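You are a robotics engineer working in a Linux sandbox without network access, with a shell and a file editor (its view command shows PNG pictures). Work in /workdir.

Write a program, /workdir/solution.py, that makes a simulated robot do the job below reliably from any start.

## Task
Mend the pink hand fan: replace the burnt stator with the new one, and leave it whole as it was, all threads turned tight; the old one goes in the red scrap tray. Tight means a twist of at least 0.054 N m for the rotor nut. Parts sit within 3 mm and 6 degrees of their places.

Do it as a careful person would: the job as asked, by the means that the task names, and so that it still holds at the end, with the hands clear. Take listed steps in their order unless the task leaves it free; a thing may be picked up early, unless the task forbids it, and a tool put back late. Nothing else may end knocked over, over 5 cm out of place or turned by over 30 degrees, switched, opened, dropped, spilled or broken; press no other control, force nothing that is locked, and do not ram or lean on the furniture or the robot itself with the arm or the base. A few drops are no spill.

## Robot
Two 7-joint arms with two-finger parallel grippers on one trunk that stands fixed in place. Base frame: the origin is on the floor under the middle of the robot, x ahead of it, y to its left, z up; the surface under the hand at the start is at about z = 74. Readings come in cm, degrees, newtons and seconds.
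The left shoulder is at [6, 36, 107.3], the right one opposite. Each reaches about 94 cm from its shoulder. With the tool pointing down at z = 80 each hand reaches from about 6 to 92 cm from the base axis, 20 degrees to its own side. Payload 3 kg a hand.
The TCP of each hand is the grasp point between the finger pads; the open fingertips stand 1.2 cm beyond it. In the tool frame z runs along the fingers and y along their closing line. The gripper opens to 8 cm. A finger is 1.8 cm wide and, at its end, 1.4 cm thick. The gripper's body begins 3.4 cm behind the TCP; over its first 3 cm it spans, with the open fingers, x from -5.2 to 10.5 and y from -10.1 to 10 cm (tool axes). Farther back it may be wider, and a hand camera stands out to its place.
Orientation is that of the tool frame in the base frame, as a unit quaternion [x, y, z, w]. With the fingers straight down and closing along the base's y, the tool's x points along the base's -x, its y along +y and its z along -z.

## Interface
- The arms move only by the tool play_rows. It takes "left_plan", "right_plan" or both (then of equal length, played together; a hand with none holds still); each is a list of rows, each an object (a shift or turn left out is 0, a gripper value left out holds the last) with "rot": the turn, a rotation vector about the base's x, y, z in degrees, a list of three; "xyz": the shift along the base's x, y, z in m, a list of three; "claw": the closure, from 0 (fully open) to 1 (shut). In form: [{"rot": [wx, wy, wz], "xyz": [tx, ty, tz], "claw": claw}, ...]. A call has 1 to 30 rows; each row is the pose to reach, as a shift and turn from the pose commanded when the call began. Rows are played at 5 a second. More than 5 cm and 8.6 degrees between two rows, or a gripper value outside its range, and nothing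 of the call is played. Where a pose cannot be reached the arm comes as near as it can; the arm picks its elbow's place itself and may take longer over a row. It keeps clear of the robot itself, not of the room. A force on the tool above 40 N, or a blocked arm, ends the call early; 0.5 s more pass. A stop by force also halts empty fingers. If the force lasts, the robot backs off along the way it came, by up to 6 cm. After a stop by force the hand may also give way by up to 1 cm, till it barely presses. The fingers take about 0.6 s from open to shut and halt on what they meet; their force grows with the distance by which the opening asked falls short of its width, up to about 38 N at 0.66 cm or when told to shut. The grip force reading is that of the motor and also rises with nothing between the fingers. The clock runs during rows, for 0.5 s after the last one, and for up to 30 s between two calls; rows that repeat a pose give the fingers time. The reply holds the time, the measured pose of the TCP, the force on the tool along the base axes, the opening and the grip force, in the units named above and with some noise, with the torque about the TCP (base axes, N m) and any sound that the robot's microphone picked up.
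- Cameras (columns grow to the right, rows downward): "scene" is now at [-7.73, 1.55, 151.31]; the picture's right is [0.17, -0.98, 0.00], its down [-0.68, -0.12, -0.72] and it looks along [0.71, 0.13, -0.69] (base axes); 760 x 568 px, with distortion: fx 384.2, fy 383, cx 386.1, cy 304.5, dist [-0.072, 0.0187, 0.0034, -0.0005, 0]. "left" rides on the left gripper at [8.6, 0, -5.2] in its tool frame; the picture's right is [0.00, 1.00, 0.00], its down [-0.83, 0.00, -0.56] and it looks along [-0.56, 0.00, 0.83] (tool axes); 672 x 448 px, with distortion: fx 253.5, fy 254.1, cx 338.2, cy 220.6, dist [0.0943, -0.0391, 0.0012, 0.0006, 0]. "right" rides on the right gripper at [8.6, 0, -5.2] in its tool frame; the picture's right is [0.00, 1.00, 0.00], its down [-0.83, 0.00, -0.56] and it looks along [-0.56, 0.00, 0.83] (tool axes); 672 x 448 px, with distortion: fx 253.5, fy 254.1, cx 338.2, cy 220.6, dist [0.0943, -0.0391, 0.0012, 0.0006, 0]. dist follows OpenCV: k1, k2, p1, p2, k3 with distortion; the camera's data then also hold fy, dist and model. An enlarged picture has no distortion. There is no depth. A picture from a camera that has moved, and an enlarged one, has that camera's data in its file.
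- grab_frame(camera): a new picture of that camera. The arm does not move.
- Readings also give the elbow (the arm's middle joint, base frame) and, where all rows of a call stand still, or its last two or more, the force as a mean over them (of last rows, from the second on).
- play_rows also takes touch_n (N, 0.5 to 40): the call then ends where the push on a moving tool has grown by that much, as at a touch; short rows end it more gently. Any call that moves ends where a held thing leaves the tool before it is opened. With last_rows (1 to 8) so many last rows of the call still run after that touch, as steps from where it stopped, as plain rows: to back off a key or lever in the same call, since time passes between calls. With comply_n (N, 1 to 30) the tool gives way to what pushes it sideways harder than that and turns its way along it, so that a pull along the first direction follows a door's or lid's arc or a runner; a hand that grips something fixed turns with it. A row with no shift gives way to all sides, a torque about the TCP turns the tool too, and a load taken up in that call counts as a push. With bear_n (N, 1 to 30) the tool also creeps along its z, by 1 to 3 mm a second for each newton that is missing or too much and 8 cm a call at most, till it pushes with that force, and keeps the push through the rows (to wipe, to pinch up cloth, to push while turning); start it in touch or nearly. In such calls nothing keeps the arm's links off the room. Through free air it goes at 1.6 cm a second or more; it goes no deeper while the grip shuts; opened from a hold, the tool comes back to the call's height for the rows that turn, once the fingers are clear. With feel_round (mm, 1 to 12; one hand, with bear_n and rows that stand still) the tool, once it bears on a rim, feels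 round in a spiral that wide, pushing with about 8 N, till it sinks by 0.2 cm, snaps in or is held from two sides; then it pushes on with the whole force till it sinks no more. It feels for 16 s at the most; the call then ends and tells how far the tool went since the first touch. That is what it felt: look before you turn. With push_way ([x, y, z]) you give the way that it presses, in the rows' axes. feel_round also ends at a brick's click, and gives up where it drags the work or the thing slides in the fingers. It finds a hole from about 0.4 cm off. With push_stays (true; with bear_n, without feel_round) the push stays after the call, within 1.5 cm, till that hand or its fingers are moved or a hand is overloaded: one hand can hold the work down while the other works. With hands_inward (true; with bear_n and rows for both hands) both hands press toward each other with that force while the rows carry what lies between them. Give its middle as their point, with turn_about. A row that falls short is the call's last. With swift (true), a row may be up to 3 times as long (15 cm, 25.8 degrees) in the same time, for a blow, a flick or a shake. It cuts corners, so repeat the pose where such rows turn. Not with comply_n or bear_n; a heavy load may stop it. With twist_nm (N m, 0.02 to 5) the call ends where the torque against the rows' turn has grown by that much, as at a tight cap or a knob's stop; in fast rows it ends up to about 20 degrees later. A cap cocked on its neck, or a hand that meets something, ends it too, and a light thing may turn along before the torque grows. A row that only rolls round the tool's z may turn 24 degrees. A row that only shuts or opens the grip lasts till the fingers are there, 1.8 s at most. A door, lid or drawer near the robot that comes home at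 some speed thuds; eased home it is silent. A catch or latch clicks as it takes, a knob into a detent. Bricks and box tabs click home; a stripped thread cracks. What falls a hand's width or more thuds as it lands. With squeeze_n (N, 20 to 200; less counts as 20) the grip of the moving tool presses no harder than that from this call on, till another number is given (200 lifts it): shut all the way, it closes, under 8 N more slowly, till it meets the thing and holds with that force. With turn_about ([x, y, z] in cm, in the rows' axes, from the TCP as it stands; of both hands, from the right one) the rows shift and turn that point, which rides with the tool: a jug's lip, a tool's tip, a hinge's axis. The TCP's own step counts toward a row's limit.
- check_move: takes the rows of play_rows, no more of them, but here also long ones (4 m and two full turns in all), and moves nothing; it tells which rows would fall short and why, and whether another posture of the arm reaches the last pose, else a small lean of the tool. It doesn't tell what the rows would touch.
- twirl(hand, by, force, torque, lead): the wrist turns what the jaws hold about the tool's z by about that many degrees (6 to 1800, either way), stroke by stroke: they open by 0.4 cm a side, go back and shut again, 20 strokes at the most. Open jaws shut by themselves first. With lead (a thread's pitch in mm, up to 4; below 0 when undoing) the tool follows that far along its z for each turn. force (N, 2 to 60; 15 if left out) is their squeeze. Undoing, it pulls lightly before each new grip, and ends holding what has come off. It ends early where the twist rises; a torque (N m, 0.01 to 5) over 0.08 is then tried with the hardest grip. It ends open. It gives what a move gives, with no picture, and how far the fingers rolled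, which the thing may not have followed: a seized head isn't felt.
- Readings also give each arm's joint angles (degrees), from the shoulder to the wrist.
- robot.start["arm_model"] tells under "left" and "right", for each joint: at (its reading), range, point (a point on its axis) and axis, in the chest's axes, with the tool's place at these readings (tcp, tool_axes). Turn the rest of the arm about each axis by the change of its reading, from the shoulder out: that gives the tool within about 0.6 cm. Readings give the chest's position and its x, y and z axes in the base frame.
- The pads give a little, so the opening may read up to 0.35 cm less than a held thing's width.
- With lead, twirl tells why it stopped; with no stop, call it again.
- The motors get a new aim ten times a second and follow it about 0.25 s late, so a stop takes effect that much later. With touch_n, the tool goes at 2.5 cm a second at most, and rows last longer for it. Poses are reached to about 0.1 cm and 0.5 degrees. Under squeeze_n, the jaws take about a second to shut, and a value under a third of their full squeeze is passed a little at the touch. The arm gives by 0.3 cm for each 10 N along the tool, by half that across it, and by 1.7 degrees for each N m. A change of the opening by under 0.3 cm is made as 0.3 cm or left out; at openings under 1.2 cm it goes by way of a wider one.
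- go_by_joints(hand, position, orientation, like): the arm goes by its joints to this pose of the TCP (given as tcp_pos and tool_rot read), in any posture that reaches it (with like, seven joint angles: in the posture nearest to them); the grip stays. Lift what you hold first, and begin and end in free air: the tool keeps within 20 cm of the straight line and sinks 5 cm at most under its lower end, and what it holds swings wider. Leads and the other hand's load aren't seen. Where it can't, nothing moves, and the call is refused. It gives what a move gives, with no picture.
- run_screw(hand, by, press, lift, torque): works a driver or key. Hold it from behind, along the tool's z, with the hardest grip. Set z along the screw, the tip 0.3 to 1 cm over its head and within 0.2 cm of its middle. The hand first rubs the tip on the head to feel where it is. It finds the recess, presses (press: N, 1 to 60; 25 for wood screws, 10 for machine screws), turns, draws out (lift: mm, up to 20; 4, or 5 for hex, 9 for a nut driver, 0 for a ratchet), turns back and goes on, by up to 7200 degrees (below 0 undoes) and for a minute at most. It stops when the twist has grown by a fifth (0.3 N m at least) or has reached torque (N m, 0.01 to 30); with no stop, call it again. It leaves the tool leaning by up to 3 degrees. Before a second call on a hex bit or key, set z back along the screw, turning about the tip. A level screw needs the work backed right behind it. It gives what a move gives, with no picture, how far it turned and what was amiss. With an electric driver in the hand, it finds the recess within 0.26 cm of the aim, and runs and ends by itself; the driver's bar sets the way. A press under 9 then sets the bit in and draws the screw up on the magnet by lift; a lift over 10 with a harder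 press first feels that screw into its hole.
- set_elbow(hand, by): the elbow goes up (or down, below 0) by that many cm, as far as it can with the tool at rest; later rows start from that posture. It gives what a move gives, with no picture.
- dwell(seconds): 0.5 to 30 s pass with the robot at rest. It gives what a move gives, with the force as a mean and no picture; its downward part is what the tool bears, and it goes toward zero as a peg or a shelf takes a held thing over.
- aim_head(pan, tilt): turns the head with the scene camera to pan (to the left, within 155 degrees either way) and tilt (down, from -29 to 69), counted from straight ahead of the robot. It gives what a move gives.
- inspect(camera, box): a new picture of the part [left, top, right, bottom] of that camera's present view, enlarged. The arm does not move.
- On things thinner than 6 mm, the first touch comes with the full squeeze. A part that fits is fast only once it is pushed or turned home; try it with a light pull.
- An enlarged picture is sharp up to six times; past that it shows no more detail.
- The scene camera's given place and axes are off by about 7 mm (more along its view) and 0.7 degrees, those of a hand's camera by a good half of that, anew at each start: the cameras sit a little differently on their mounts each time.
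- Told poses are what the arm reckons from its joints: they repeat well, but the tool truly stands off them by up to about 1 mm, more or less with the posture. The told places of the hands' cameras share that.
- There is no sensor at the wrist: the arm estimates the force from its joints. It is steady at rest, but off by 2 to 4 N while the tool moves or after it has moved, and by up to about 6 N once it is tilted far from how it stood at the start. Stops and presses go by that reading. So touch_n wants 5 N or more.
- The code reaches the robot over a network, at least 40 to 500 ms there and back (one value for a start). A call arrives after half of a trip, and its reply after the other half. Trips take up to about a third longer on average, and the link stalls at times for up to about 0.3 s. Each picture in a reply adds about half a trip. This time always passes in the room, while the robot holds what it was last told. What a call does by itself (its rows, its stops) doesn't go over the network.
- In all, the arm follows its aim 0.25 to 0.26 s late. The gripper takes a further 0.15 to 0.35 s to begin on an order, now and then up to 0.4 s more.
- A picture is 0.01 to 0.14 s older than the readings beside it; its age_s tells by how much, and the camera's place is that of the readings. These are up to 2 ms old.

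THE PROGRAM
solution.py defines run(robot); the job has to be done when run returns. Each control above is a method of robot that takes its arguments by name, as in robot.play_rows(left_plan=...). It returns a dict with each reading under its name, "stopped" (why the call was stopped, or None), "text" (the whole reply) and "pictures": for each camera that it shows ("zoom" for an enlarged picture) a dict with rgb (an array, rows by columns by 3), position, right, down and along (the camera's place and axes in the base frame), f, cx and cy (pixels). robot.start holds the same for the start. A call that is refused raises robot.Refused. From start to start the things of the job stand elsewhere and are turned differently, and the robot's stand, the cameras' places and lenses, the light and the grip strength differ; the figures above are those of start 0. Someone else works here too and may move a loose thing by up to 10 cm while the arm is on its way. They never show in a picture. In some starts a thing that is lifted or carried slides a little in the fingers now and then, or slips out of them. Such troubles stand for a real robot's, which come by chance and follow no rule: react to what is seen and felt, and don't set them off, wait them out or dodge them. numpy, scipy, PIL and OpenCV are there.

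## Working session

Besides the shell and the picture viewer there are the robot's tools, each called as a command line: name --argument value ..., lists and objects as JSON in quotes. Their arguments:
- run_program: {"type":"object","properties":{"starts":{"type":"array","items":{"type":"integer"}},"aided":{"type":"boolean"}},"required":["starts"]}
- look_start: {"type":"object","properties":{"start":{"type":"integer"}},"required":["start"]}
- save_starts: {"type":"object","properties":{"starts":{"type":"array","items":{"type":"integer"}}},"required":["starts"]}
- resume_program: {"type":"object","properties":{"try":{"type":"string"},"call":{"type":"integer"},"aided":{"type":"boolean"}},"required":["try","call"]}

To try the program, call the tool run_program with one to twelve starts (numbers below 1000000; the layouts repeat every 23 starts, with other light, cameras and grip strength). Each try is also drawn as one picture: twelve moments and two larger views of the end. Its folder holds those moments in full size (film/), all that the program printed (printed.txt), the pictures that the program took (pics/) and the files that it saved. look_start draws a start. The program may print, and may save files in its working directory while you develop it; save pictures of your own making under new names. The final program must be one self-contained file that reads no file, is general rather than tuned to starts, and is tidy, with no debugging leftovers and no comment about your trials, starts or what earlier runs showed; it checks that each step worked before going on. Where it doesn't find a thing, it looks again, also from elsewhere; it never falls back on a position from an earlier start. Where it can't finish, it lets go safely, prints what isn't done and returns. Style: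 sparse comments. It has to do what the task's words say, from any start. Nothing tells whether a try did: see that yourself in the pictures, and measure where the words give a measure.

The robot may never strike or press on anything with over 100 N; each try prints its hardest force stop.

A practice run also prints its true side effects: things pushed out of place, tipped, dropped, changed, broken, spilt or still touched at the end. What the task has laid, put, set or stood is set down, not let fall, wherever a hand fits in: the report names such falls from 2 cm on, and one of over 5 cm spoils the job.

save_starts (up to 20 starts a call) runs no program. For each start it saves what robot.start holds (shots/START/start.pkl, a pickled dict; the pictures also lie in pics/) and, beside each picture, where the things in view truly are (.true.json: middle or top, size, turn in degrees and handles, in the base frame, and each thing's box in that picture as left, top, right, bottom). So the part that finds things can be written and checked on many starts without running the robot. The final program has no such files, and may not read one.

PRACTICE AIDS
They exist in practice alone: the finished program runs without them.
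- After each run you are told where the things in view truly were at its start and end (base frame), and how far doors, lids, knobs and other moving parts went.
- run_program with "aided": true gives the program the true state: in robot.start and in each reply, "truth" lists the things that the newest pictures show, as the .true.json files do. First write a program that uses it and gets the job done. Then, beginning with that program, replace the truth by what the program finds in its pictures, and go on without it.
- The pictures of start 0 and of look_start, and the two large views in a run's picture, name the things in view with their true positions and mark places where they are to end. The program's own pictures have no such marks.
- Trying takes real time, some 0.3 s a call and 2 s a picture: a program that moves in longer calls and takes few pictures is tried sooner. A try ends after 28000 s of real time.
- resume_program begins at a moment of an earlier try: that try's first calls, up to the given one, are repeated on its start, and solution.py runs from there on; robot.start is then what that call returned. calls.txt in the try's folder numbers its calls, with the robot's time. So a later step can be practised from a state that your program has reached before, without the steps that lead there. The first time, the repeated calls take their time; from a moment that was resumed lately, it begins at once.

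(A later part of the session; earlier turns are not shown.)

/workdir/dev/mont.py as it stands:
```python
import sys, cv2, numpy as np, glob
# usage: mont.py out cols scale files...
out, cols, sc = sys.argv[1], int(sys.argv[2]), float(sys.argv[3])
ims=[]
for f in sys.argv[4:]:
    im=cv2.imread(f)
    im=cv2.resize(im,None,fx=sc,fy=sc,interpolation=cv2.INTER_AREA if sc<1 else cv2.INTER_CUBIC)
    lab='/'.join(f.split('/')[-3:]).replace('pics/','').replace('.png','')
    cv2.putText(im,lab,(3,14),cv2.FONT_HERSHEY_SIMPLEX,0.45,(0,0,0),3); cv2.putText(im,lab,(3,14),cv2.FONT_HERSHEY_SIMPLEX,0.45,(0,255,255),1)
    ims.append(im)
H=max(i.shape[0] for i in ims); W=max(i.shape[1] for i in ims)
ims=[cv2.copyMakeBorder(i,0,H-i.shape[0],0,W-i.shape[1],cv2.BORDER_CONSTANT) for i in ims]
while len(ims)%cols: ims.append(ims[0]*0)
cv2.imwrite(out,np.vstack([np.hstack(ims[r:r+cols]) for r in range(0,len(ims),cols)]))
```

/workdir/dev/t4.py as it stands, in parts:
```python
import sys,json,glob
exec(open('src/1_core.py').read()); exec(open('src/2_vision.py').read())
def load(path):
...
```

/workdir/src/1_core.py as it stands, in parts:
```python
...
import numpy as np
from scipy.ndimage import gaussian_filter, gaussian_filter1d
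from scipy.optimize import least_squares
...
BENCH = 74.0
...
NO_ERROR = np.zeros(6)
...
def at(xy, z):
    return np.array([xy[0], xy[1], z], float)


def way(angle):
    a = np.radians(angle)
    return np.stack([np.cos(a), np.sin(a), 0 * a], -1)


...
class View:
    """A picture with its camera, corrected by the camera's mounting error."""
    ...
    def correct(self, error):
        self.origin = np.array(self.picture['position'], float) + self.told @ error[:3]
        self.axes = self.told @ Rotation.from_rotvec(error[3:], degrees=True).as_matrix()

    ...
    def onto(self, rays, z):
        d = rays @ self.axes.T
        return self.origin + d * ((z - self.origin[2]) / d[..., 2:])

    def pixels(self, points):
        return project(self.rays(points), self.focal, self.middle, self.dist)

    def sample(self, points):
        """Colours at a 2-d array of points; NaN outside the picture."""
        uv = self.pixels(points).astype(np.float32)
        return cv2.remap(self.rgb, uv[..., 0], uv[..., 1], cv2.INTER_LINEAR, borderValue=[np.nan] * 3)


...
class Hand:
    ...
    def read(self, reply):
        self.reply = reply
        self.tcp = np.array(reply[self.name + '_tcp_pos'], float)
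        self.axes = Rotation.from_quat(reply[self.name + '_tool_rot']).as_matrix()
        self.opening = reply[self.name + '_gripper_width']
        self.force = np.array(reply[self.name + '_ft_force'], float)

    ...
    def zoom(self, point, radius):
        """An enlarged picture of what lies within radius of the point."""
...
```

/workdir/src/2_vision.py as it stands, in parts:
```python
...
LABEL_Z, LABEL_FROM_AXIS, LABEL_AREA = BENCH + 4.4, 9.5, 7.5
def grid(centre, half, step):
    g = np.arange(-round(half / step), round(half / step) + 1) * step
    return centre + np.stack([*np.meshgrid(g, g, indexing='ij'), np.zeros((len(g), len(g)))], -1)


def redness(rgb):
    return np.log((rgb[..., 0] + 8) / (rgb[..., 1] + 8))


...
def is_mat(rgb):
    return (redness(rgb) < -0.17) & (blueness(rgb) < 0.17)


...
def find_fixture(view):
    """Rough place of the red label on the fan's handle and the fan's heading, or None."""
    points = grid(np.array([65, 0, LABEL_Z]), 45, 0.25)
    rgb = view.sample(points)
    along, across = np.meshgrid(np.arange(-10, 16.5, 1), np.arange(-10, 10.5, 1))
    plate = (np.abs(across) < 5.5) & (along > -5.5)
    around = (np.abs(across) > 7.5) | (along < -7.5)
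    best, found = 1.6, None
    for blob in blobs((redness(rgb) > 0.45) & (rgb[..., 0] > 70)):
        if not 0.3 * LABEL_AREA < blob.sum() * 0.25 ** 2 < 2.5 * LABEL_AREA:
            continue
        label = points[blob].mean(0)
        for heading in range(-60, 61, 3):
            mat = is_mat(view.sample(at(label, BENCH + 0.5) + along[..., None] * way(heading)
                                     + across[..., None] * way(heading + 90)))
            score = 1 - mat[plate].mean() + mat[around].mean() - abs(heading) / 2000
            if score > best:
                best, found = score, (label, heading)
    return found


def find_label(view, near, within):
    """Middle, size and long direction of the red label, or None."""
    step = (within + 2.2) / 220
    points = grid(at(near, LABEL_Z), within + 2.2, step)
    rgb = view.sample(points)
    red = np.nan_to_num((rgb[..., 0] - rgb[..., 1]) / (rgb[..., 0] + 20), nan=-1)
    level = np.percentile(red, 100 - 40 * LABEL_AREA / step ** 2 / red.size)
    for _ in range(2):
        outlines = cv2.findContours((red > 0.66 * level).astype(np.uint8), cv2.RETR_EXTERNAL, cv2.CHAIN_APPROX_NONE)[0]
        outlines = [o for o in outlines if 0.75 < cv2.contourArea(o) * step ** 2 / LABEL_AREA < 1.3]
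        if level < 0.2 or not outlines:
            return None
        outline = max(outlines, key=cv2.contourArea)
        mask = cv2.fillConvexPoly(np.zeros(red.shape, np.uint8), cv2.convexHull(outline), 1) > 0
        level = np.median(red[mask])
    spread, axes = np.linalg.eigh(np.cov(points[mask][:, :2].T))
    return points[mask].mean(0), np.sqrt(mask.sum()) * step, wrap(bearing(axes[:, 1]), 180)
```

run_program --starts '[0,3,8,13,17,19]' --aided true

```text
start 0: the program ran to its end; ended at 23 s after 26 calls; force stops 0; side effects: none; picture: runs/023_start0/film.png
truly, at the start (base frame, cm): new stator middle [55.9, 39.3, 74.6], turned -10.0 degrees; white rotor middle [74.2, 16.0, 77.8], turned -90.0 degrees; front guard middle [74.0, 16.0, 79.6], turned -90.0 degrees; rework scrap top [72.0, -9.0, 74.4], turned -90.0 degrees; red scrap tray middle [72.0, -9.0, 75.5], turned -90.0 degrees; spare part peg middle [68.0, 33.0, 74.6], turned -90.0 degrees; pink hand fan middle [69.9, 16.0, 77.2], turned -90.0 degrees
truly, at the end (base frame, cm): new stator middle [55.9, 39.3, 74.6], turned -10.0 degrees; white rotor middle [74.2, 16.0, 77.8], turned -90.0 degrees; front guard middle [74.0, 16.0, 79.6], turned -90.0 degrees; rework scrap top [72.0, -9.0, 74.4], turned -90.0 degrees; spare part peg middle [68.0, 33.0, 74.6], turned -90.0 degrees; pink hand fan middle [69.9, 16.0, 77.2], turned -90.0 degrees
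[-0.02 -0.02 11.99] [8.7, 24.3, 10.8, 111.8, -6.5, 44.5, 22.9]
[0.04 0.   4.05] [10.0, 33.0, 9.1, 111.6, -8.6, 36.1, 24.3]
[-0.01  0.01  3.98] [-5.8, 35.9, 25.4, 111.0, -24.3, 38.3, -55.7]
[-0.03  0.02  4.01] [-19.7, 41.8, 40.5, 109.8, -39.7, 43.1, -136.3]
[-0.05 -0.03 12.03] [-25.6, 34.3, 48.5, 110.5, -33.5, 50.2, -139.8]
[74.01 16.03 95.98]
[74.03 15.93 84.99] [-14.2, 52.1, 39.8, 85.7, -37.7, 56.1, -143.9]
stator [55.9 39.3 74.6]

start 3: the program ran to its end; ended at 33 s after 26 calls; force stops 0; side effects: none; picture: runs/023_start3/film.png
truly, at the start (base frame, cm): new stator middle [81.6, 7.2, 74.6], turned -165.0 degrees; white rotor middle [79.2, -4.0, 77.8], turned -90.0 degrees; front guard middle [79.0, -4.0, 79.6], turned -90.0 degrees; rework scrap top [77.0, -29.0, 74.4], turned -90.0 degrees; spare part peg middle [73.0, 13.0, 74.6], turned -90.0 degrees; pink hand fan middle [74.8, -4.0, 77.2], turned -90.0 degrees; red scrap tray middle [77.0, -29.0, 75.5], turned -90.0 degrees
truly, at the end (base frame, cm): new stator middle [81.6, 7.2, 74.6], turned -165.0 degrees; white rotor middle [79.2, -4.0, 77.8], turned -90.0 degrees; front guard middle [79.0, -4.0, 79.6], turned -90.0 degrees; rework scrap top [77.0, -29.0, 74.4], turned -90.0 degrees; pink hand fan middle [74.8, -4.0, 77.2], turned -90.0 degrees; spare part peg middle [73.0, 13.0, 74.6], turned -90.0 degrees; red scrap tray middle [77.0, -29.0, 75.5], turned -90.0 degrees; leaflet middle [104.3, -3.1, 87.3], turned -100.0 degrees
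[-0.03  0.   11.9 ] [22.6, 39.0, 5.3, 86.8, -4.1, 54.3, 29.1]
[0.07 0.04 4.06] [22.9, 46.5, 4.7, 86.3, -4.6, 47.3, 29.3]
[-0.07  0.04  3.92] [10.1, 48.7, 20.8, 86.0, -20.9, 49.1, -52.1]
[0.02 0.04 4.01] [-0.7, 53.4, 35.4, 84.9, -35.8, 53.1, -134.7]
[ 0.   -0.05 11.97] [-2.9, 46.4, 38.9, 85.4, -31.7, 59.5, -136.4]
[79.   -4.09 96.03]
[78.97 -3.94 85.06] [9.7, 70.3, 32.5, 44.7, -32.1, 71.3, -146.8]
85 right hand would fall short: row 7, 8, 9, 10, 11, 12, 13, 14, 15, 16, 17, 18, 19, 20, 21, 22, 23, 24 (row 7: the arm is stretched; short by 0.4 cm and 0.0 degrees; no clear posture reaches the last pose from here)
81 right hand would fall short: row 6, 7, 8, 9, 10, 11, 12, 13, 14, 15, 16, 17, 18, 19, 20, 21, 22, 23, 24 (row 6: the arm is stretched; short by 0.4 cm and 0.0 degrees; no clear posture reaches the last pose from here)
78 right hand would fall short: row 5, 6, 7, 8, 9, 10, 11, 12, 13, 14, 15, 16, 17, 18, 19, 20, 21, 22, 23, 24 (row 5: the arm is stretched; short by 0.4 cm and 0.0 degrees; no clear posture reaches the last pose from here)

start 8: the program crashed; ended at 5 s after 3 calls; force stops 0; side effects: none; picture: runs/023_start8/film.png
truly, at the start (base frame, cm): new stator middle [53.2, 16.2, 74.6], turned -8.0 degrees; white rotor middle [64.2, 6.0, 77.8], turned -90.0 degrees; front guard middle [64.0, 6.0, 79.6], turned -90.0 degrees; rework scrap top [62.0, -19.0, 74.4], turned -90.0 degrees; red scrap tray middle [62.0, -19.0, 75.5], turned -90.0 degrees; spare part peg middle [58.0, 23.0, 74.6], turned -90.0 degrees; pink hand fan middle [59.8, 6.0, 77.2], turned -90.0 degrees
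truly, at the end (base frame, cm): new stator middle [53.2, 16.2, 74.6], turned -8.0 degrees; white rotor middle [64.2, 6.0, 77.8], turned -90.0 degrees; front guard middle [64.0, 6.0, 79.6], turned -90.0 degrees; rework scrap top [62.0, -19.0, 74.4], turned -90.0 degrees; spare part peg middle [58.0, 23.0, 74.6], turned -90.0 degrees; red scrap tray middle [62.0, -19.0, 75.5], turned -90.0 degrees; pink hand fan middle [59.8, 6.0, 77.2], turned -90.0 degrees
Traceback (most recent call last):
  File "solution.py", line 231, in run
    label, heading = find_fixture(View(r['pictures']['scene']))
    ^^^^^^^^^^^^^^
TypeError: cannot unpack non-iterable NoneType object

start 13: the program ran to its end; ended at 21 s after 23 calls; force stops 0; side effects: none; picture: runs/023_start13/film.png
truly, at the start (base frame, cm): new stator middle [73.1, 13.3, 74.6], turned -169.0 degrees; white rotor middle [64.2, 16.0, 77.8], turned -90.0 degrees; front guard middle [64.0, 16.0, 79.6], turned -90.0 degrees; rework scrap top [62.0, -9.0, 74.4], turned -90.0 degrees; spare part peg middle [58.0, 33.0, 74.6], turned -90.0 degrees; pink hand fan middle [59.9, 16.0, 77.2], turned -90.0 degrees; red scrap tray middle [62.0, -9.0, 75.5], turned -90.0 degrees
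truly, at the end (base frame, cm): new stator middle [73.1, 13.3, 74.6], turned -169.0 degrees; white rotor middle [64.2, 16.0, 77.8], turned -90.0 degrees; front guard middle [64.0, 16.0, 79.6], turned -90.0 degrees; rework scrap top [62.0, -9.0, 74.4], turned -90.0 degrees; pink hand fan middle [59.9, 16.0, 77.2], turned -90.0 degrees; spare part peg middle [58.0, 33.0, 74.6], turned -90.0 degrees; red scrap tray middle [62.0, -9.0, 75.5], turned -90.0 degrees; leaflet middle [87.6, 21.5, 87.3], turned -93.0 degrees
[ 0.04  0.   11.98] [8.9, 11.1, 13.3, 132.3, -4.1, 37.0, 25.2]
[ 0.   -0.08  4.05] [10.7, 21.7, 10.9, 132.0, -8.8, 26.9, 28.6]
[-0.04 -0.04  3.97] [-6.6, 24.1, 26.9, 131.5, -22.6, 28.5, -52.1]
[-0.06 -0.02  4.02] [-23.2, 29.6, 42.7, 130.3, -37.9, 32.8, -131.8]
[ 0.02  0.09 11.93] [-33.1, 18.8, 54.8, 131.6, -24.1, 39.5, -140.7]
[63.99 16.02 96.02]
[64.01 15.97 84.96] [-21.6, 38.5, 42.9, 111.4, -36.8, 44.6, -137.5]

start 17: the program ran to its end; ended at 23 s after 23 calls; force stops 0; side effects: none; picture: runs/023_start17/film.png
truly, at the start (base frame, cm): new stator middle [68.4, 23.0, 74.6], turned -20.0 degrees; white rotor middle [74.2, -4.0, 77.8], turned -90.0 degrees; front guard middle [74.0, -4.0, 79.6], turned -90.0 degrees; rework scrap top [72.0, -29.0, 74.4], turned -90.0 degrees; red scrap tray middle [72.0, -29.0, 75.5], turned -90.0 degrees; pink hand fan middle [69.8, -4.0, 77.2], turned -90.0 degrees; spare part peg middle [68.0, 13.0, 74.6], turned -90.0 degrees
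truly, at the end (base frame, cm): new stator middle [68.4, 23.0, 74.6], turned -20.0 degrees; white rotor middle [74.2, -4.0, 77.8], turned -90.0 degrees; front guard middle [74.0, -4.0, 79.6], turned -90.0 degrees; rework scrap top [72.0, -29.0, 74.4], turned -90.0 degrees; pink hand fan middle [69.8, -4.0, 77.2], turned -90.0 degrees; spare part peg middle [68.0, 13.0, 74.6], turned -90.0 degrees; red scrap tray middle [72.0, -29.0, 75.5], turned -90.0 degrees; leaflet middle [99.4, 1.7, 87.3], turned -100.0 degrees
[-1.000e-02  1.000e-02  1.202e+01] [19.5, 31.7, 10.4, 99.6, -7.1, 49.3, 33.0]
[0.01 0.01 4.  ] [20.5, 39.7, 9.0, 99.4, -8.6, 41.6, 33.9]
[0.04 0.03 4.05] [6.2, 42.8, 25.2, 98.5, -24.6, 44.2, -47.3]
[ 0.06 -0.08  3.98] [-5.9, 48.6, 39.9, 97.3, -39.2, 49.0, -129.1]
[-1.000e-02 -9.000e-02  1.188e+01] [-9.9, 41.6, 45.6, 98.1, -34.8, 55.5, -130.8]
[73.96 -4.04 96.02]
[73.98 -3.96 85.02] [0.4, 59.3, 38.2, 70.5, -37.1, 62.2, -138.2]

start 19: the program ran to its end; ended at 24 s after 26 calls; force stops 0; side effects: none; picture: runs/023_start19/film.png
truly, at the start (base frame, cm): new stator middle [60.3, 21.0, 74.6], turned -3.0 degrees; white rotor middle [74.2, 6.0, 77.8], turned -90.0 degrees; front guard middle [74.0, 6.0, 79.6], turned -90.0 degrees; rework scrap top [72.0, -19.0, 74.4], turned -90.0 degrees; red scrap tray middle [72.0, -19.0, 75.5], turned -90.0 degrees; pink hand fan middle [69.8, 6.0, 77.2], turned -90.0 degrees; spare part peg middle [68.0, 23.0, 74.6], turned -90.0 degrees
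truly, at the end (base frame, cm): new stator middle [60.3, 21.0, 74.6], turned -3.0 degrees; white rotor middle [74.2, 6.0, 77.8], turned -90.0 degrees; front guard middle [74.0, 6.0, 79.6], turned -90.0 degrees; rework scrap top [72.0, -19.0, 74.4], turned -90.0 degrees; spare part peg middle [68.0, 23.0, 74.6], turned -90.0 degrees; pink hand fan middle [69.8, 6.0, 77.2], turned -90.0 degrees; leaflet middle [99.0, 10.5, 87.3], turned -107.0 degrees; red scrap tray middle [72.0, -19.0, 75.5], turned -90.0 degrees
[ 2.000e-02 -1.000e-02  1.195e+01] [17.9, 30.2, 10.2, 102.2, -6.9, 48.0, 31.6]
[-0.02  0.01  3.97] [18.9, 38.2, 8.9, 102.1, -8.4, 40.3, 32.5]
[-0.03 -0.04  4.02] [4.2, 41.3, 25.2, 101.3, -24.5, 42.7, -48.5]
[0.02 0.05 4.01] [-8.0, 47.1, 39.8, 99.9, -39.6, 47.9, -129.8]
[-1.000e-02  6.000e-02  1.196e+01] [-12.7, 40.2, 46.4, 100.5, -35.0, 54.8, -132.2]
[74.04  6.03 96.04]
[74.03  5.96 85.  ] [-2.3, 58.0, 38.8, 73.5, -37.4, 61.1, -139.2]
stator [60.3 21.  74.6]
```

```bash
cd /workdir; ls runs/023_start3/pics/*.png | xargs -n1 basename | tr '\n' ' '; python3 dev/mont.py view/a.png 4 0.62 runs/023_start8/pics/003_scene.png $(for s in 0 3 13 17 19; do ls runs/023_start$s/pics/*_{left,right}.png 2>/dev/null| grep -v 000_ | head -2; done) ; python3 dev/mont.py view/b.png 5 0.55 $(for s in 0 3 17 19; do ls runs/023_start$s/pics/*zoom.png | sed -n '1p;3p;5p;7p;8p'; done)
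```

```text
000_left.png 000_right.png 000_scene.png 004_scene.png 006_zoom.png 009_zoom.png 011_zoom.png 013_zoom.png 016_zoom.png 018_zoom.png 020_right.png 023_zoom.png 025_zoom.png 031_right.png 
```

View /workdir/view/a.png

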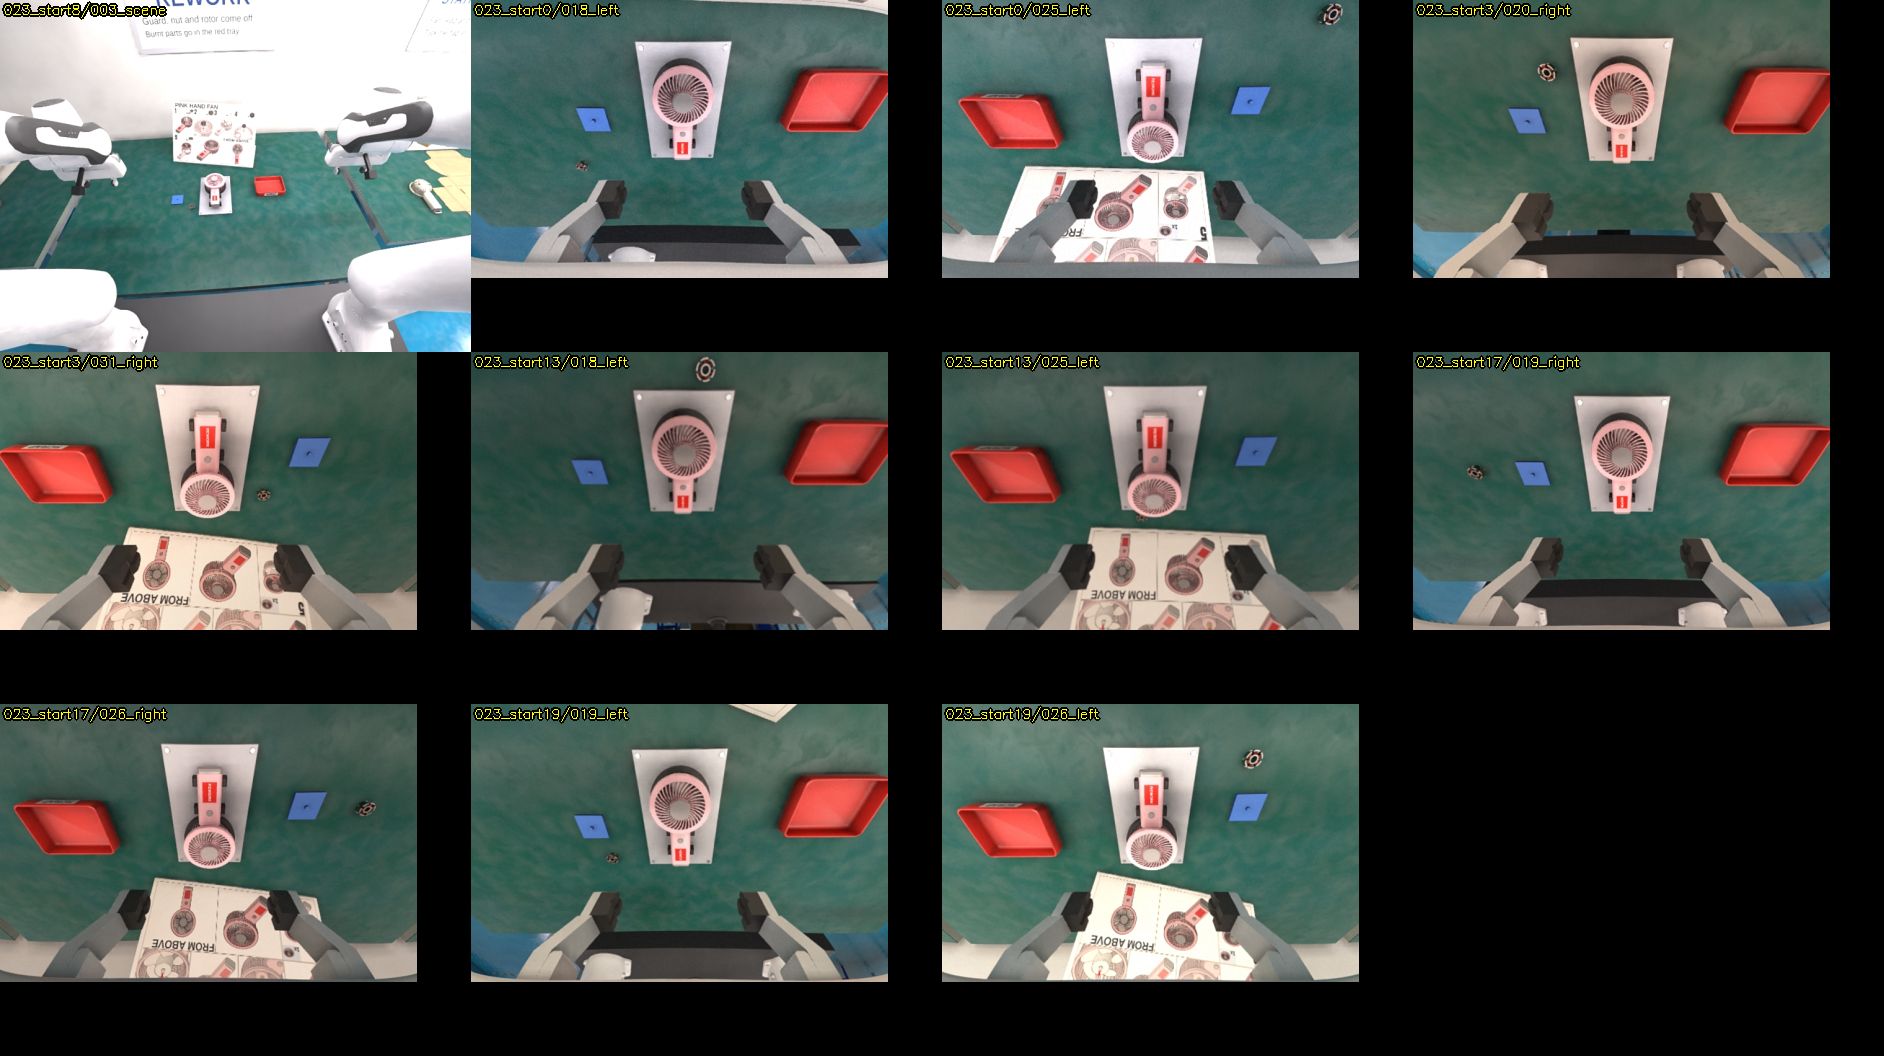

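View /workdir/view/b.png

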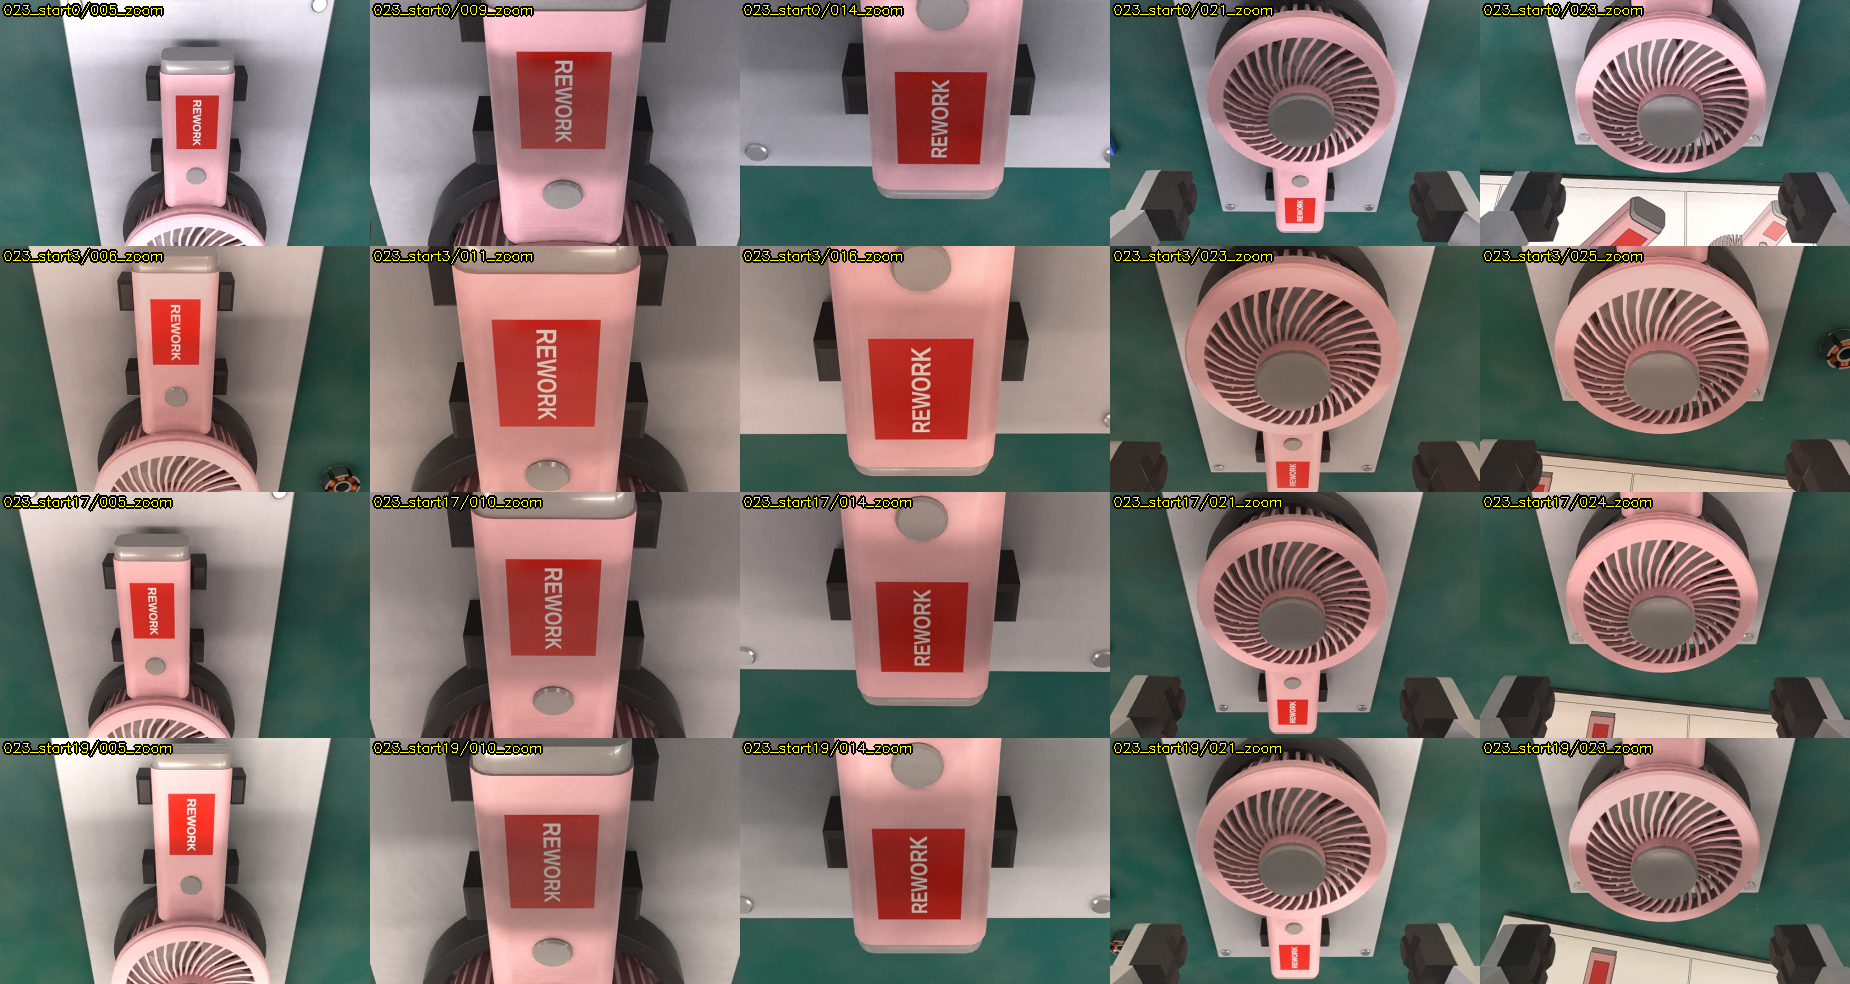

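```bash
cd /workdir; python3 - <<'E'
s=open('src/2_vision.py').read()
old=s[s.index("    best, found = 1.6, None"):s.index("def find_label")]
new='''    red = gaussian_filter(np.nan_to_num(redness(rgb)), 3)
    best, found = 1.6, None
    for label in points[(red == maximum_filter(red, 15)) & (red > 0.1)]:
        for heading in range(-60, 61, 4):
            mat = is_mat(view.sample(at(label, BENCH + 0.5) + along[..., None] * way(heading)
                                     + across[..., None] * way(heading + 90)))
            score = 1 - mat[plate].mean() + mat[around].mean() - abs(heading) / 2000
            if score > best:
                best, found = score, (label, heading)
    return found


'''
s=s.replace(old,new)
s+='''

def mounting_error(views, sightings):
    """The camera's error of place and turn that makes its sightings of the label agree."""
    rays = [v.rays(np.array([middle, middle + size * way(0), middle + size * way(90)]))
            for v, (middle, size, _) in zip(views, sightings)]

    def misfit(x):
        out = [x[:3] / 0.4, x[3:6] / 0.4]
        for view, ray in zip(views, rays):
            view.correct(x[:6])
            middle, a, b = view.onto(ray, LABEL_Z)
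            size = np.sqrt(np.linalg.norm(np.cross(a - middle, b - middle)))
            out += [(middle[:2] - x[6:8]) / 0.02, [(size - x[8]) / 0.01]]
        return np.concatenate(out)

    fit = least_squares(misfit, np.r_[NO_ERROR, sightings[0][0][:2], sightings[0][1]], loss='soft_l1')
    return fit.x, misfit(fit.x)[6:].reshape(-1, 3) * [0.02, 0.02, 0.01]
'''
open('src/2_vision.py','w').write(s)
s=open('src/1_core.py').read()
s=s.replace("gaussian_filter, gaussian_filter1d","gaussian_filter, gaussian_filter1d, maximum_filter")
open('src/1_core.py','w').write(s)
E
cat > dev/lib.py <<'E'
import sys, json, glob, time
for _f in sorted(glob.glob('/workdir/src/*.py')): exec(compile(open(_f).read(), _f, 'exec'))
np.set_printoptions(precision=3, suppress=True, linewidth=200)
def load(path):
    path = path.replace('.png', '')
    d = json.load(open(path + '.json')); d['rgb'] = cv2.imread(path + '.png')[..., ::-1].copy(); return d
def true0(s):
    return {t['name']: t for f in glob.glob(f'/workdir/shots/{s % 23}/pics/*.true.json') for t in json.load(open(f))['things']}
def overlay(v, items, pts=(), k=2):
    im = cv2.resize(v.picture['rgb'][..., ::-1], None, fx=k, fy=k, interpolation=cv2.INTER_CUBIC)
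    for c, r in items:
        for p in v.pixels(c + r * way(np.arange(0, 360, 7.5))): cv2.circle(im, tuple(np.round((p + 0.5) * k - 0.5).astype(int).tolist()), 1, (0, 255, 0), -1)
    for q in pts:
        for p in v.pixels(q): cv2.circle(im, tuple(np.round((p + 0.5) * k - 0.5).astype(int).tolist()), 1, (255, 0, 0), -1)
    return im
def planim(v, c, half, n=500):
    return np.nan_to_num(v.sample(grid(np.array(c, float), half, 2 * half / n)))[::-1, ::-1, ::-1].astype(np.uint8).copy()
def tile(ims, cols, path='/workdir/view/a.png'):
    H = max(i.shape[0] for i in ims); W = max(i.shape[1] for i in ims)
    ims = [cv2.copyMakeBorder(i, 0, H - i.shape[0], 0, W - i.shape[1], cv2.BORDER_CONSTANT) for i in ims]
    while len(ims) % cols: ims.append(ims[0] * 0)
    cv2.imwrite(path, np.vstack([np.hstack(ims[r:r + cols]) for r in range(0, len(ims), cols)]))
E
cat > dev/t5.py <<'E'
exec(open('dev/lib.py').read())
for s in range(23):
    G=np.array(true0(s)['front guard']['centre']); r=find_fixture(View(load(f'shots/{s}/pics/000_scene')))
    print(s, r and (np.round(r[0]-G,1)[:2], r[1]), end=' | ')
print(find_fixture(View(load('runs/023_start8/pics/003_scene'))))
for s in (0,3,13,17,19):
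    G=np.array(true0(s)['front guard']['centre'])
    V=[View(load(f)) for f in sorted(glob.glob(f'runs/023_start{s}/pics/*zoom.png'))[:6]]
    print(s,'first',find_label(V[0],G-[9.5,0,0]+[2,-2,0],4.5)); V=V[1:]
    S=[find_label(v,G-[9.5,0,0],1.2) for v in V]
    print(np.array([np.r_[(a[0]-G)[:2],a[1],a[2]] for a in S]).T)
    x,r=mounting_error(V,S); print(x[:6],x[6:8]-G[:2],x[8]); print(r.T); np.save(f'dev/err{s}.npy',x[:6])
E
python3 dev/t5.py
```

```text
0 (array([-10. ,  -0.2]), 0) | 1 (array([-9.8,  0.2]), 0) | 2 (array([-7.8,  1.2]), 0) | 3 (array([-8. ,  0.2]), 0) | 4 (array([-8.2,  1. ]), 0) | 5 (array([-10.8,  -1.2]), 0) | 6 (array([-7.5,  1. ]), 0) | 7 (array([-11.2,   0.2]), 0) | 8 (array([-10.2,  -0.2]), 0) | 9 (array([-10.2,  -0.8]), 0) | 10 (array([-11.2,  -1.8]), 0) | 11 (array([-8.8, -0.2]), 0) | 12 (array([-9.5,  0. ]), 0) | 13 (array([-10. ,  -1.8]), 0) | 14 (array([-9.5, -0.2]), 0) | 15 (array([-8.2, -0.2]), 0) | 16 (array([-8.8,  0.2]), 0) | 17 (array([-9.2,  1.5]), 0) | 18 (array([-9. , -0.5]), 0) | 19 (array([-7.5, -0.2]), 0) | 20 (array([-10.2,   0.2]), 0) | 21 (array([-11. ,  -0.8]), 0) | 22 (array([-10.2,  -0.2]), 0) | (array([54.  ,  5.75, 78.4 ]), 0)
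0 first NoneTraceback (most recent call last):
  File "/workdir/dev/t5.py", line 11, in <module>
    print(np.array([np.r_[(a[0]-G)[:2],a[1],a[2]] for a in S]).T)
                           ~^^^
TypeError: 'NoneType' object is not subscriptable
```

```bash
cd /workdir; cat > dev/t6.py <<'E'
exec(open('dev/lib.py').read())
ims=[]
for s in (0,3):
  G=np.array(true0(s)['front guard']['centre'])
  for f in sorted(glob.glob(f'runs/023_start{s}/pics/*zoom.png'))[1:5]:
    v=View(load(f)); rgb=v.sample(grid(at(G-[9.5,0,0],78.4),3.4,0.02)); red=np.nan_to_num((rgb[..., 0] - rgb[..., 1]) / (rgb[..., 0] + 20), nan=-1)
    print(np.percentile(red,[50,70,80,90,95]), (red>0.4).sum()*0.0004)
    ims.append(cv2.applyColorMap(np.clip(red*255,0,255).astype(np.uint8),cv2.COLORMAP_JET))
tile(ims,4)
E
python3 dev/t6.py
```

```text
[0.035 0.211 0.222 0.693 0.709] 5.2992
[0.053 0.21  0.224 0.454 0.532] 4.7908
[0.05  0.201 0.21  0.22  0.262] 0.46
[0.014 0.196 0.215 0.551 0.678] 4.8828000000000005
[0.128 0.26  0.268 0.712 0.717] 6.3712
[0.131 0.27  0.276 0.613 0.636] 6.848400000000001
[0.241 0.268 0.28  0.444 0.571] 5.2256
[0.131 0.265 0.277 0.699 0.712] 6.8956
```

View /workdir/view/a.png

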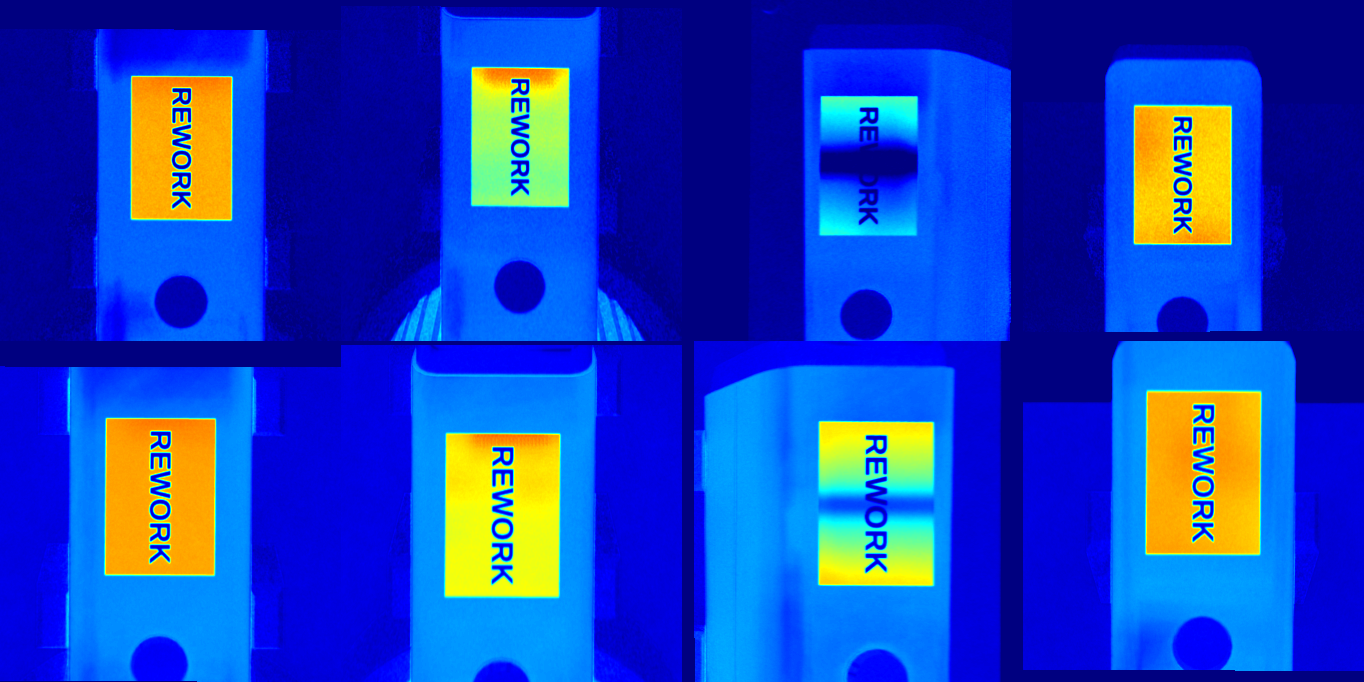

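```bash
cd /workdir; python3 - <<'E'
exec(open('dev/lib.py').read())
import pickle
for s in range(23):
    T=true0(s); S=pickle.load(open(f'shots/{s}/start.pkl','rb'))
    o=[]
    for h in ('left','right'):
        p=S['pictures'][h]; o.append((p['f'],p['cx'],p['cy'],np.round(p['position']-np.array(S[h+'_tcp_pos']),1).tolist(),p['along'].round(2).tolist()))
    print(s,T['front guard']['size'],T['front guard']['foot_top_z'],T['pink hand fan']['size'],o[0], o[1][0])
for s in (0,3):
    for f in sorted(glob.glob(f'runs/023_start{s}/pics/*zoom.json'))[1:3]: print(open(f).read())
    print(open(sorted(glob.glob(f'runs/023_start{s}/pics/0[1-3]*_[lr]*t.json'))[0]).read())
E
```

```text
0 [9.2, 9.2, 2.0] [78.6, 80.6] [9.2, 17.5, 4.8] (253.5, 338.2, 220.6, [-8.7, 0.1, 5.1], [0.56, 0.0, -0.83]) 253.5
1 [9.2, 9.2, 2.0] [78.6, 80.6] [9.2, 17.5, 4.8] (253.5, 338.2, 220.6, [-8.6, 0.0, 5.2], [0.56, -0.0, -0.83]) 253.5
2 [9.2, 9.2, 2.0] [78.6, 80.6] [9.2, 17.5, 4.8] (253.5, 338.2, 220.6, [-8.6, -0.0, 5.2], [0.56, -0.0, -0.83]) 253.5
3 [9.2, 9.2, 2.0] [78.6, 80.6] [9.2, 17.5, 4.8] (253.5, 338.2, 220.6, [-8.6, -0.0, 5.1], [0.56, -0.0, -0.83]) 253.5
4 [9.2, 9.2, 2.0] [78.6, 80.6] [9.2, 17.5, 4.8] (253.5, 338.2, 220.6, [-8.7, 0.1, 5.2], [0.56, -0.0, -0.83]) 253.5
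5 [9.2, 9.2, 2.0] [78.6, 80.6] [9.2, 17.5, 4.8] (253.5, 338.2, 220.6, [-8.6, 0.0, 5.2], [0.56, -0.0, -0.83]) 253.5
6 [9.2, 9.2, 2.0] [78.6, 80.6] [9.2, 17.5, 4.8] (253.5, 338.2, 220.6, [-8.7, 0.0, 5.1], [0.56, -0.0, -0.83]) 253.5
7 [9.2, 9.2, 2.0] [78.6, 80.6] [9.2, 17.5, 4.8] (253.5, 338.2, 220.6, [-8.6, -0.1, 5.2], [0.56, 0.0, -0.83]) 253.5
8 [9.2, 9.2, 2.0] [78.6, 80.6] [9.2, 17.5, 4.8] (253.5, 338.2, 220.6, [-8.7, 0.1, 5.2], [0.56, -0.0, -0.83]) 253.5
9 [9.2, 9.2, 2.0] [78.6, 80.6] [9.2, 17.5, 4.8] (253.5, 338.2, 220.6, [-8.6, -0.0, 5.2], [0.56, 0.0, -0.83]) 253.5
10 [9.2, 9.2, 2.0] [78.6, 80.6] [9.2, 17.5, 4.8] (253.5, 338.2, 220.6, [-8.6, 0.0, 5.2], [0.56, -0.0, -0.83]) 253.5
11 [9.2, 9.2, 2.0] [78.6, 80.6] [9.2, 17.5, 4.8] (253.5, 338.2, 220.6, [-8.6, 0.0, 5.2], [0.56, 0.0, -0.83]) 253.5
12 [9.2, 9.2, 2.0] [78.6, 80.6] [9.2, 17.5, 4.8] (253.5, 338.2, 220.6, [-8.6, 0.0, 5.1], [0.56, -0.0, -0.83]) 253.5
13 [9.2, 9.2, 2.0] [78.6, 80.6] [9.2, 17.5, 4.8] (253.5, 338.2, 220.6, [-8.6, -0.0, 5.2], [0.56, 0.0, -0.83]) 253.5
14 [9.2, 9.2, 2.0] [78.6, 80.6] [9.2, 17.5, 4.8] (253.5, 338.2, 220.6, [-8.6, 0.0, 5.2], [0.56, -0.0, -0.83]) 253.5
15 [9.2, 9.2, 2.0] [78.6, 80.6] [9.2, 17.5, 4.8] (253.5, 338.2, 220.6, [-8.7, -0.0, 5.1], [0.56, 0.0, -0.83]) 253.5
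16 [9.2, 9.2, 2.0] [78.6, 80.6] [9.2, 17.5, 4.8] (253.5, 338.2, 220.6, [-8.6, 0.1, 5.2], [0.56, 0.0, -0.83]) 253.5
17 [9.2, 9.2, 2.0] [78.6, 80.6] [9.2, 17.5, 4.8] (253.5, 338.2, 220.6, [-8.7, 0.0, 5.2], [0.56, 0.0, -0.83]) 253.5
18 [9.2, 9.2, 2.0] [78.6, 80.6] [9.2, 17.5, 4.8] (253.5, 338.2, 220.6, [-8.7, 0.0, 5.2], [0.56, -0.0, -0.83]) 253.5
19 [9.2, 9.2, 2.0] [78.6, 80.6] [9.2, 17.5, 4.8] (253.5, 338.2, 220.6, [-8.7, -0.0, 5.1], [0.56, 0.0, -0.83]) 253.5
20 [9.2, 9.2, 2.0] [78.6, 80.6] [9.2, 17.5, 4.8] (253.5, 338.2, 220.6, [-8.6, -0.0, 5.1], [0.56, 0.0, -0.83]) 253.5
21 [9.2, 9.2, 2.0] [78.6, 80.6] [9.2, 17.5, 4.8] (253.5, 338.2, 220.6, [-8.6, 0.0, 5.2], [0.56, -0.0, -0.83]) 253.5
22 [9.2, 9.2, 2.0] [78.6, 80.6] [9.2, 17.5, 4.8] (253.5, 338.2, 220.6, [-8.7, 0.0, 5.2], [0.56, -0.0, -0.83]) 253.5
{"position": [55.81, 15.99, 95.55], "right": [0.004, 1.0, 0.0018], "down": [0.8277, -0.0042, 0.5611], "along": [0.5611, -0.0008, -0.8277], "f": 1525.9, "cx": 337.2, "cy": 415.7, "age_s": 0.015}
{"position": [55.86, 16.04, 87.57], "right": [0.0047, 1.0, 0.0018], "down": [0.8277, -0.005, 0.5611], "along": [0.5611, -0.0012, -0.8277], "f": 1006.3, "cx": 338.6, "cy": 66.6, "age_s": 0.029}
{"position": [82.58, 15.99, 101.04], "right": [-0.0022, -1.0, -0.0022], "down": [-0.825, 0.0006, 0.5651], "along": [-0.5651, 0.0031, -0.825], "f": 253.5, "cx": 338.2, "cy": 220.6, "fy": 254.1, "dist": [0.0943, -0.0391, 0.0012, 0.0006, 0], "model": "radial", "age_s": 0.016}
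{"position": [60.78, -3.93, 95.43], "right": [0.0027, 1.0, 0.0003], "down": [0.8271, -0.0024, 0.562], "along": [0.562, -0.0012, -0.8271], "f": 1514.2, "cx": 340.4, "cy": 414.2, "age_s": 0.027}
{"position": [60.87, -3.89, 87.5], "right": [0.0025, 1.0, 0.0], "down": [0.8274, -0.0021, 0.5617], "along": [0.5617, -0.0014, -0.8274], "f": 1001.9, "cx": 342.5, "cy": 69.2, "age_s": 0.025}
{"position": [87.58, -3.94, 101.06], "right": [-0.0016, -1.0, -0.0021], "down": [-0.8256, 0.0001, 0.5643], "along": [-0.5643, 0.0026, -0.8256], "f": 253.5, "cx": 338.2, "cy": 220.6, "fy": 254.1, "dist": [0.0943, -0.0391, 0.0012, 0.0006, 0], "model": "radial", "age_s": 0.038}
```

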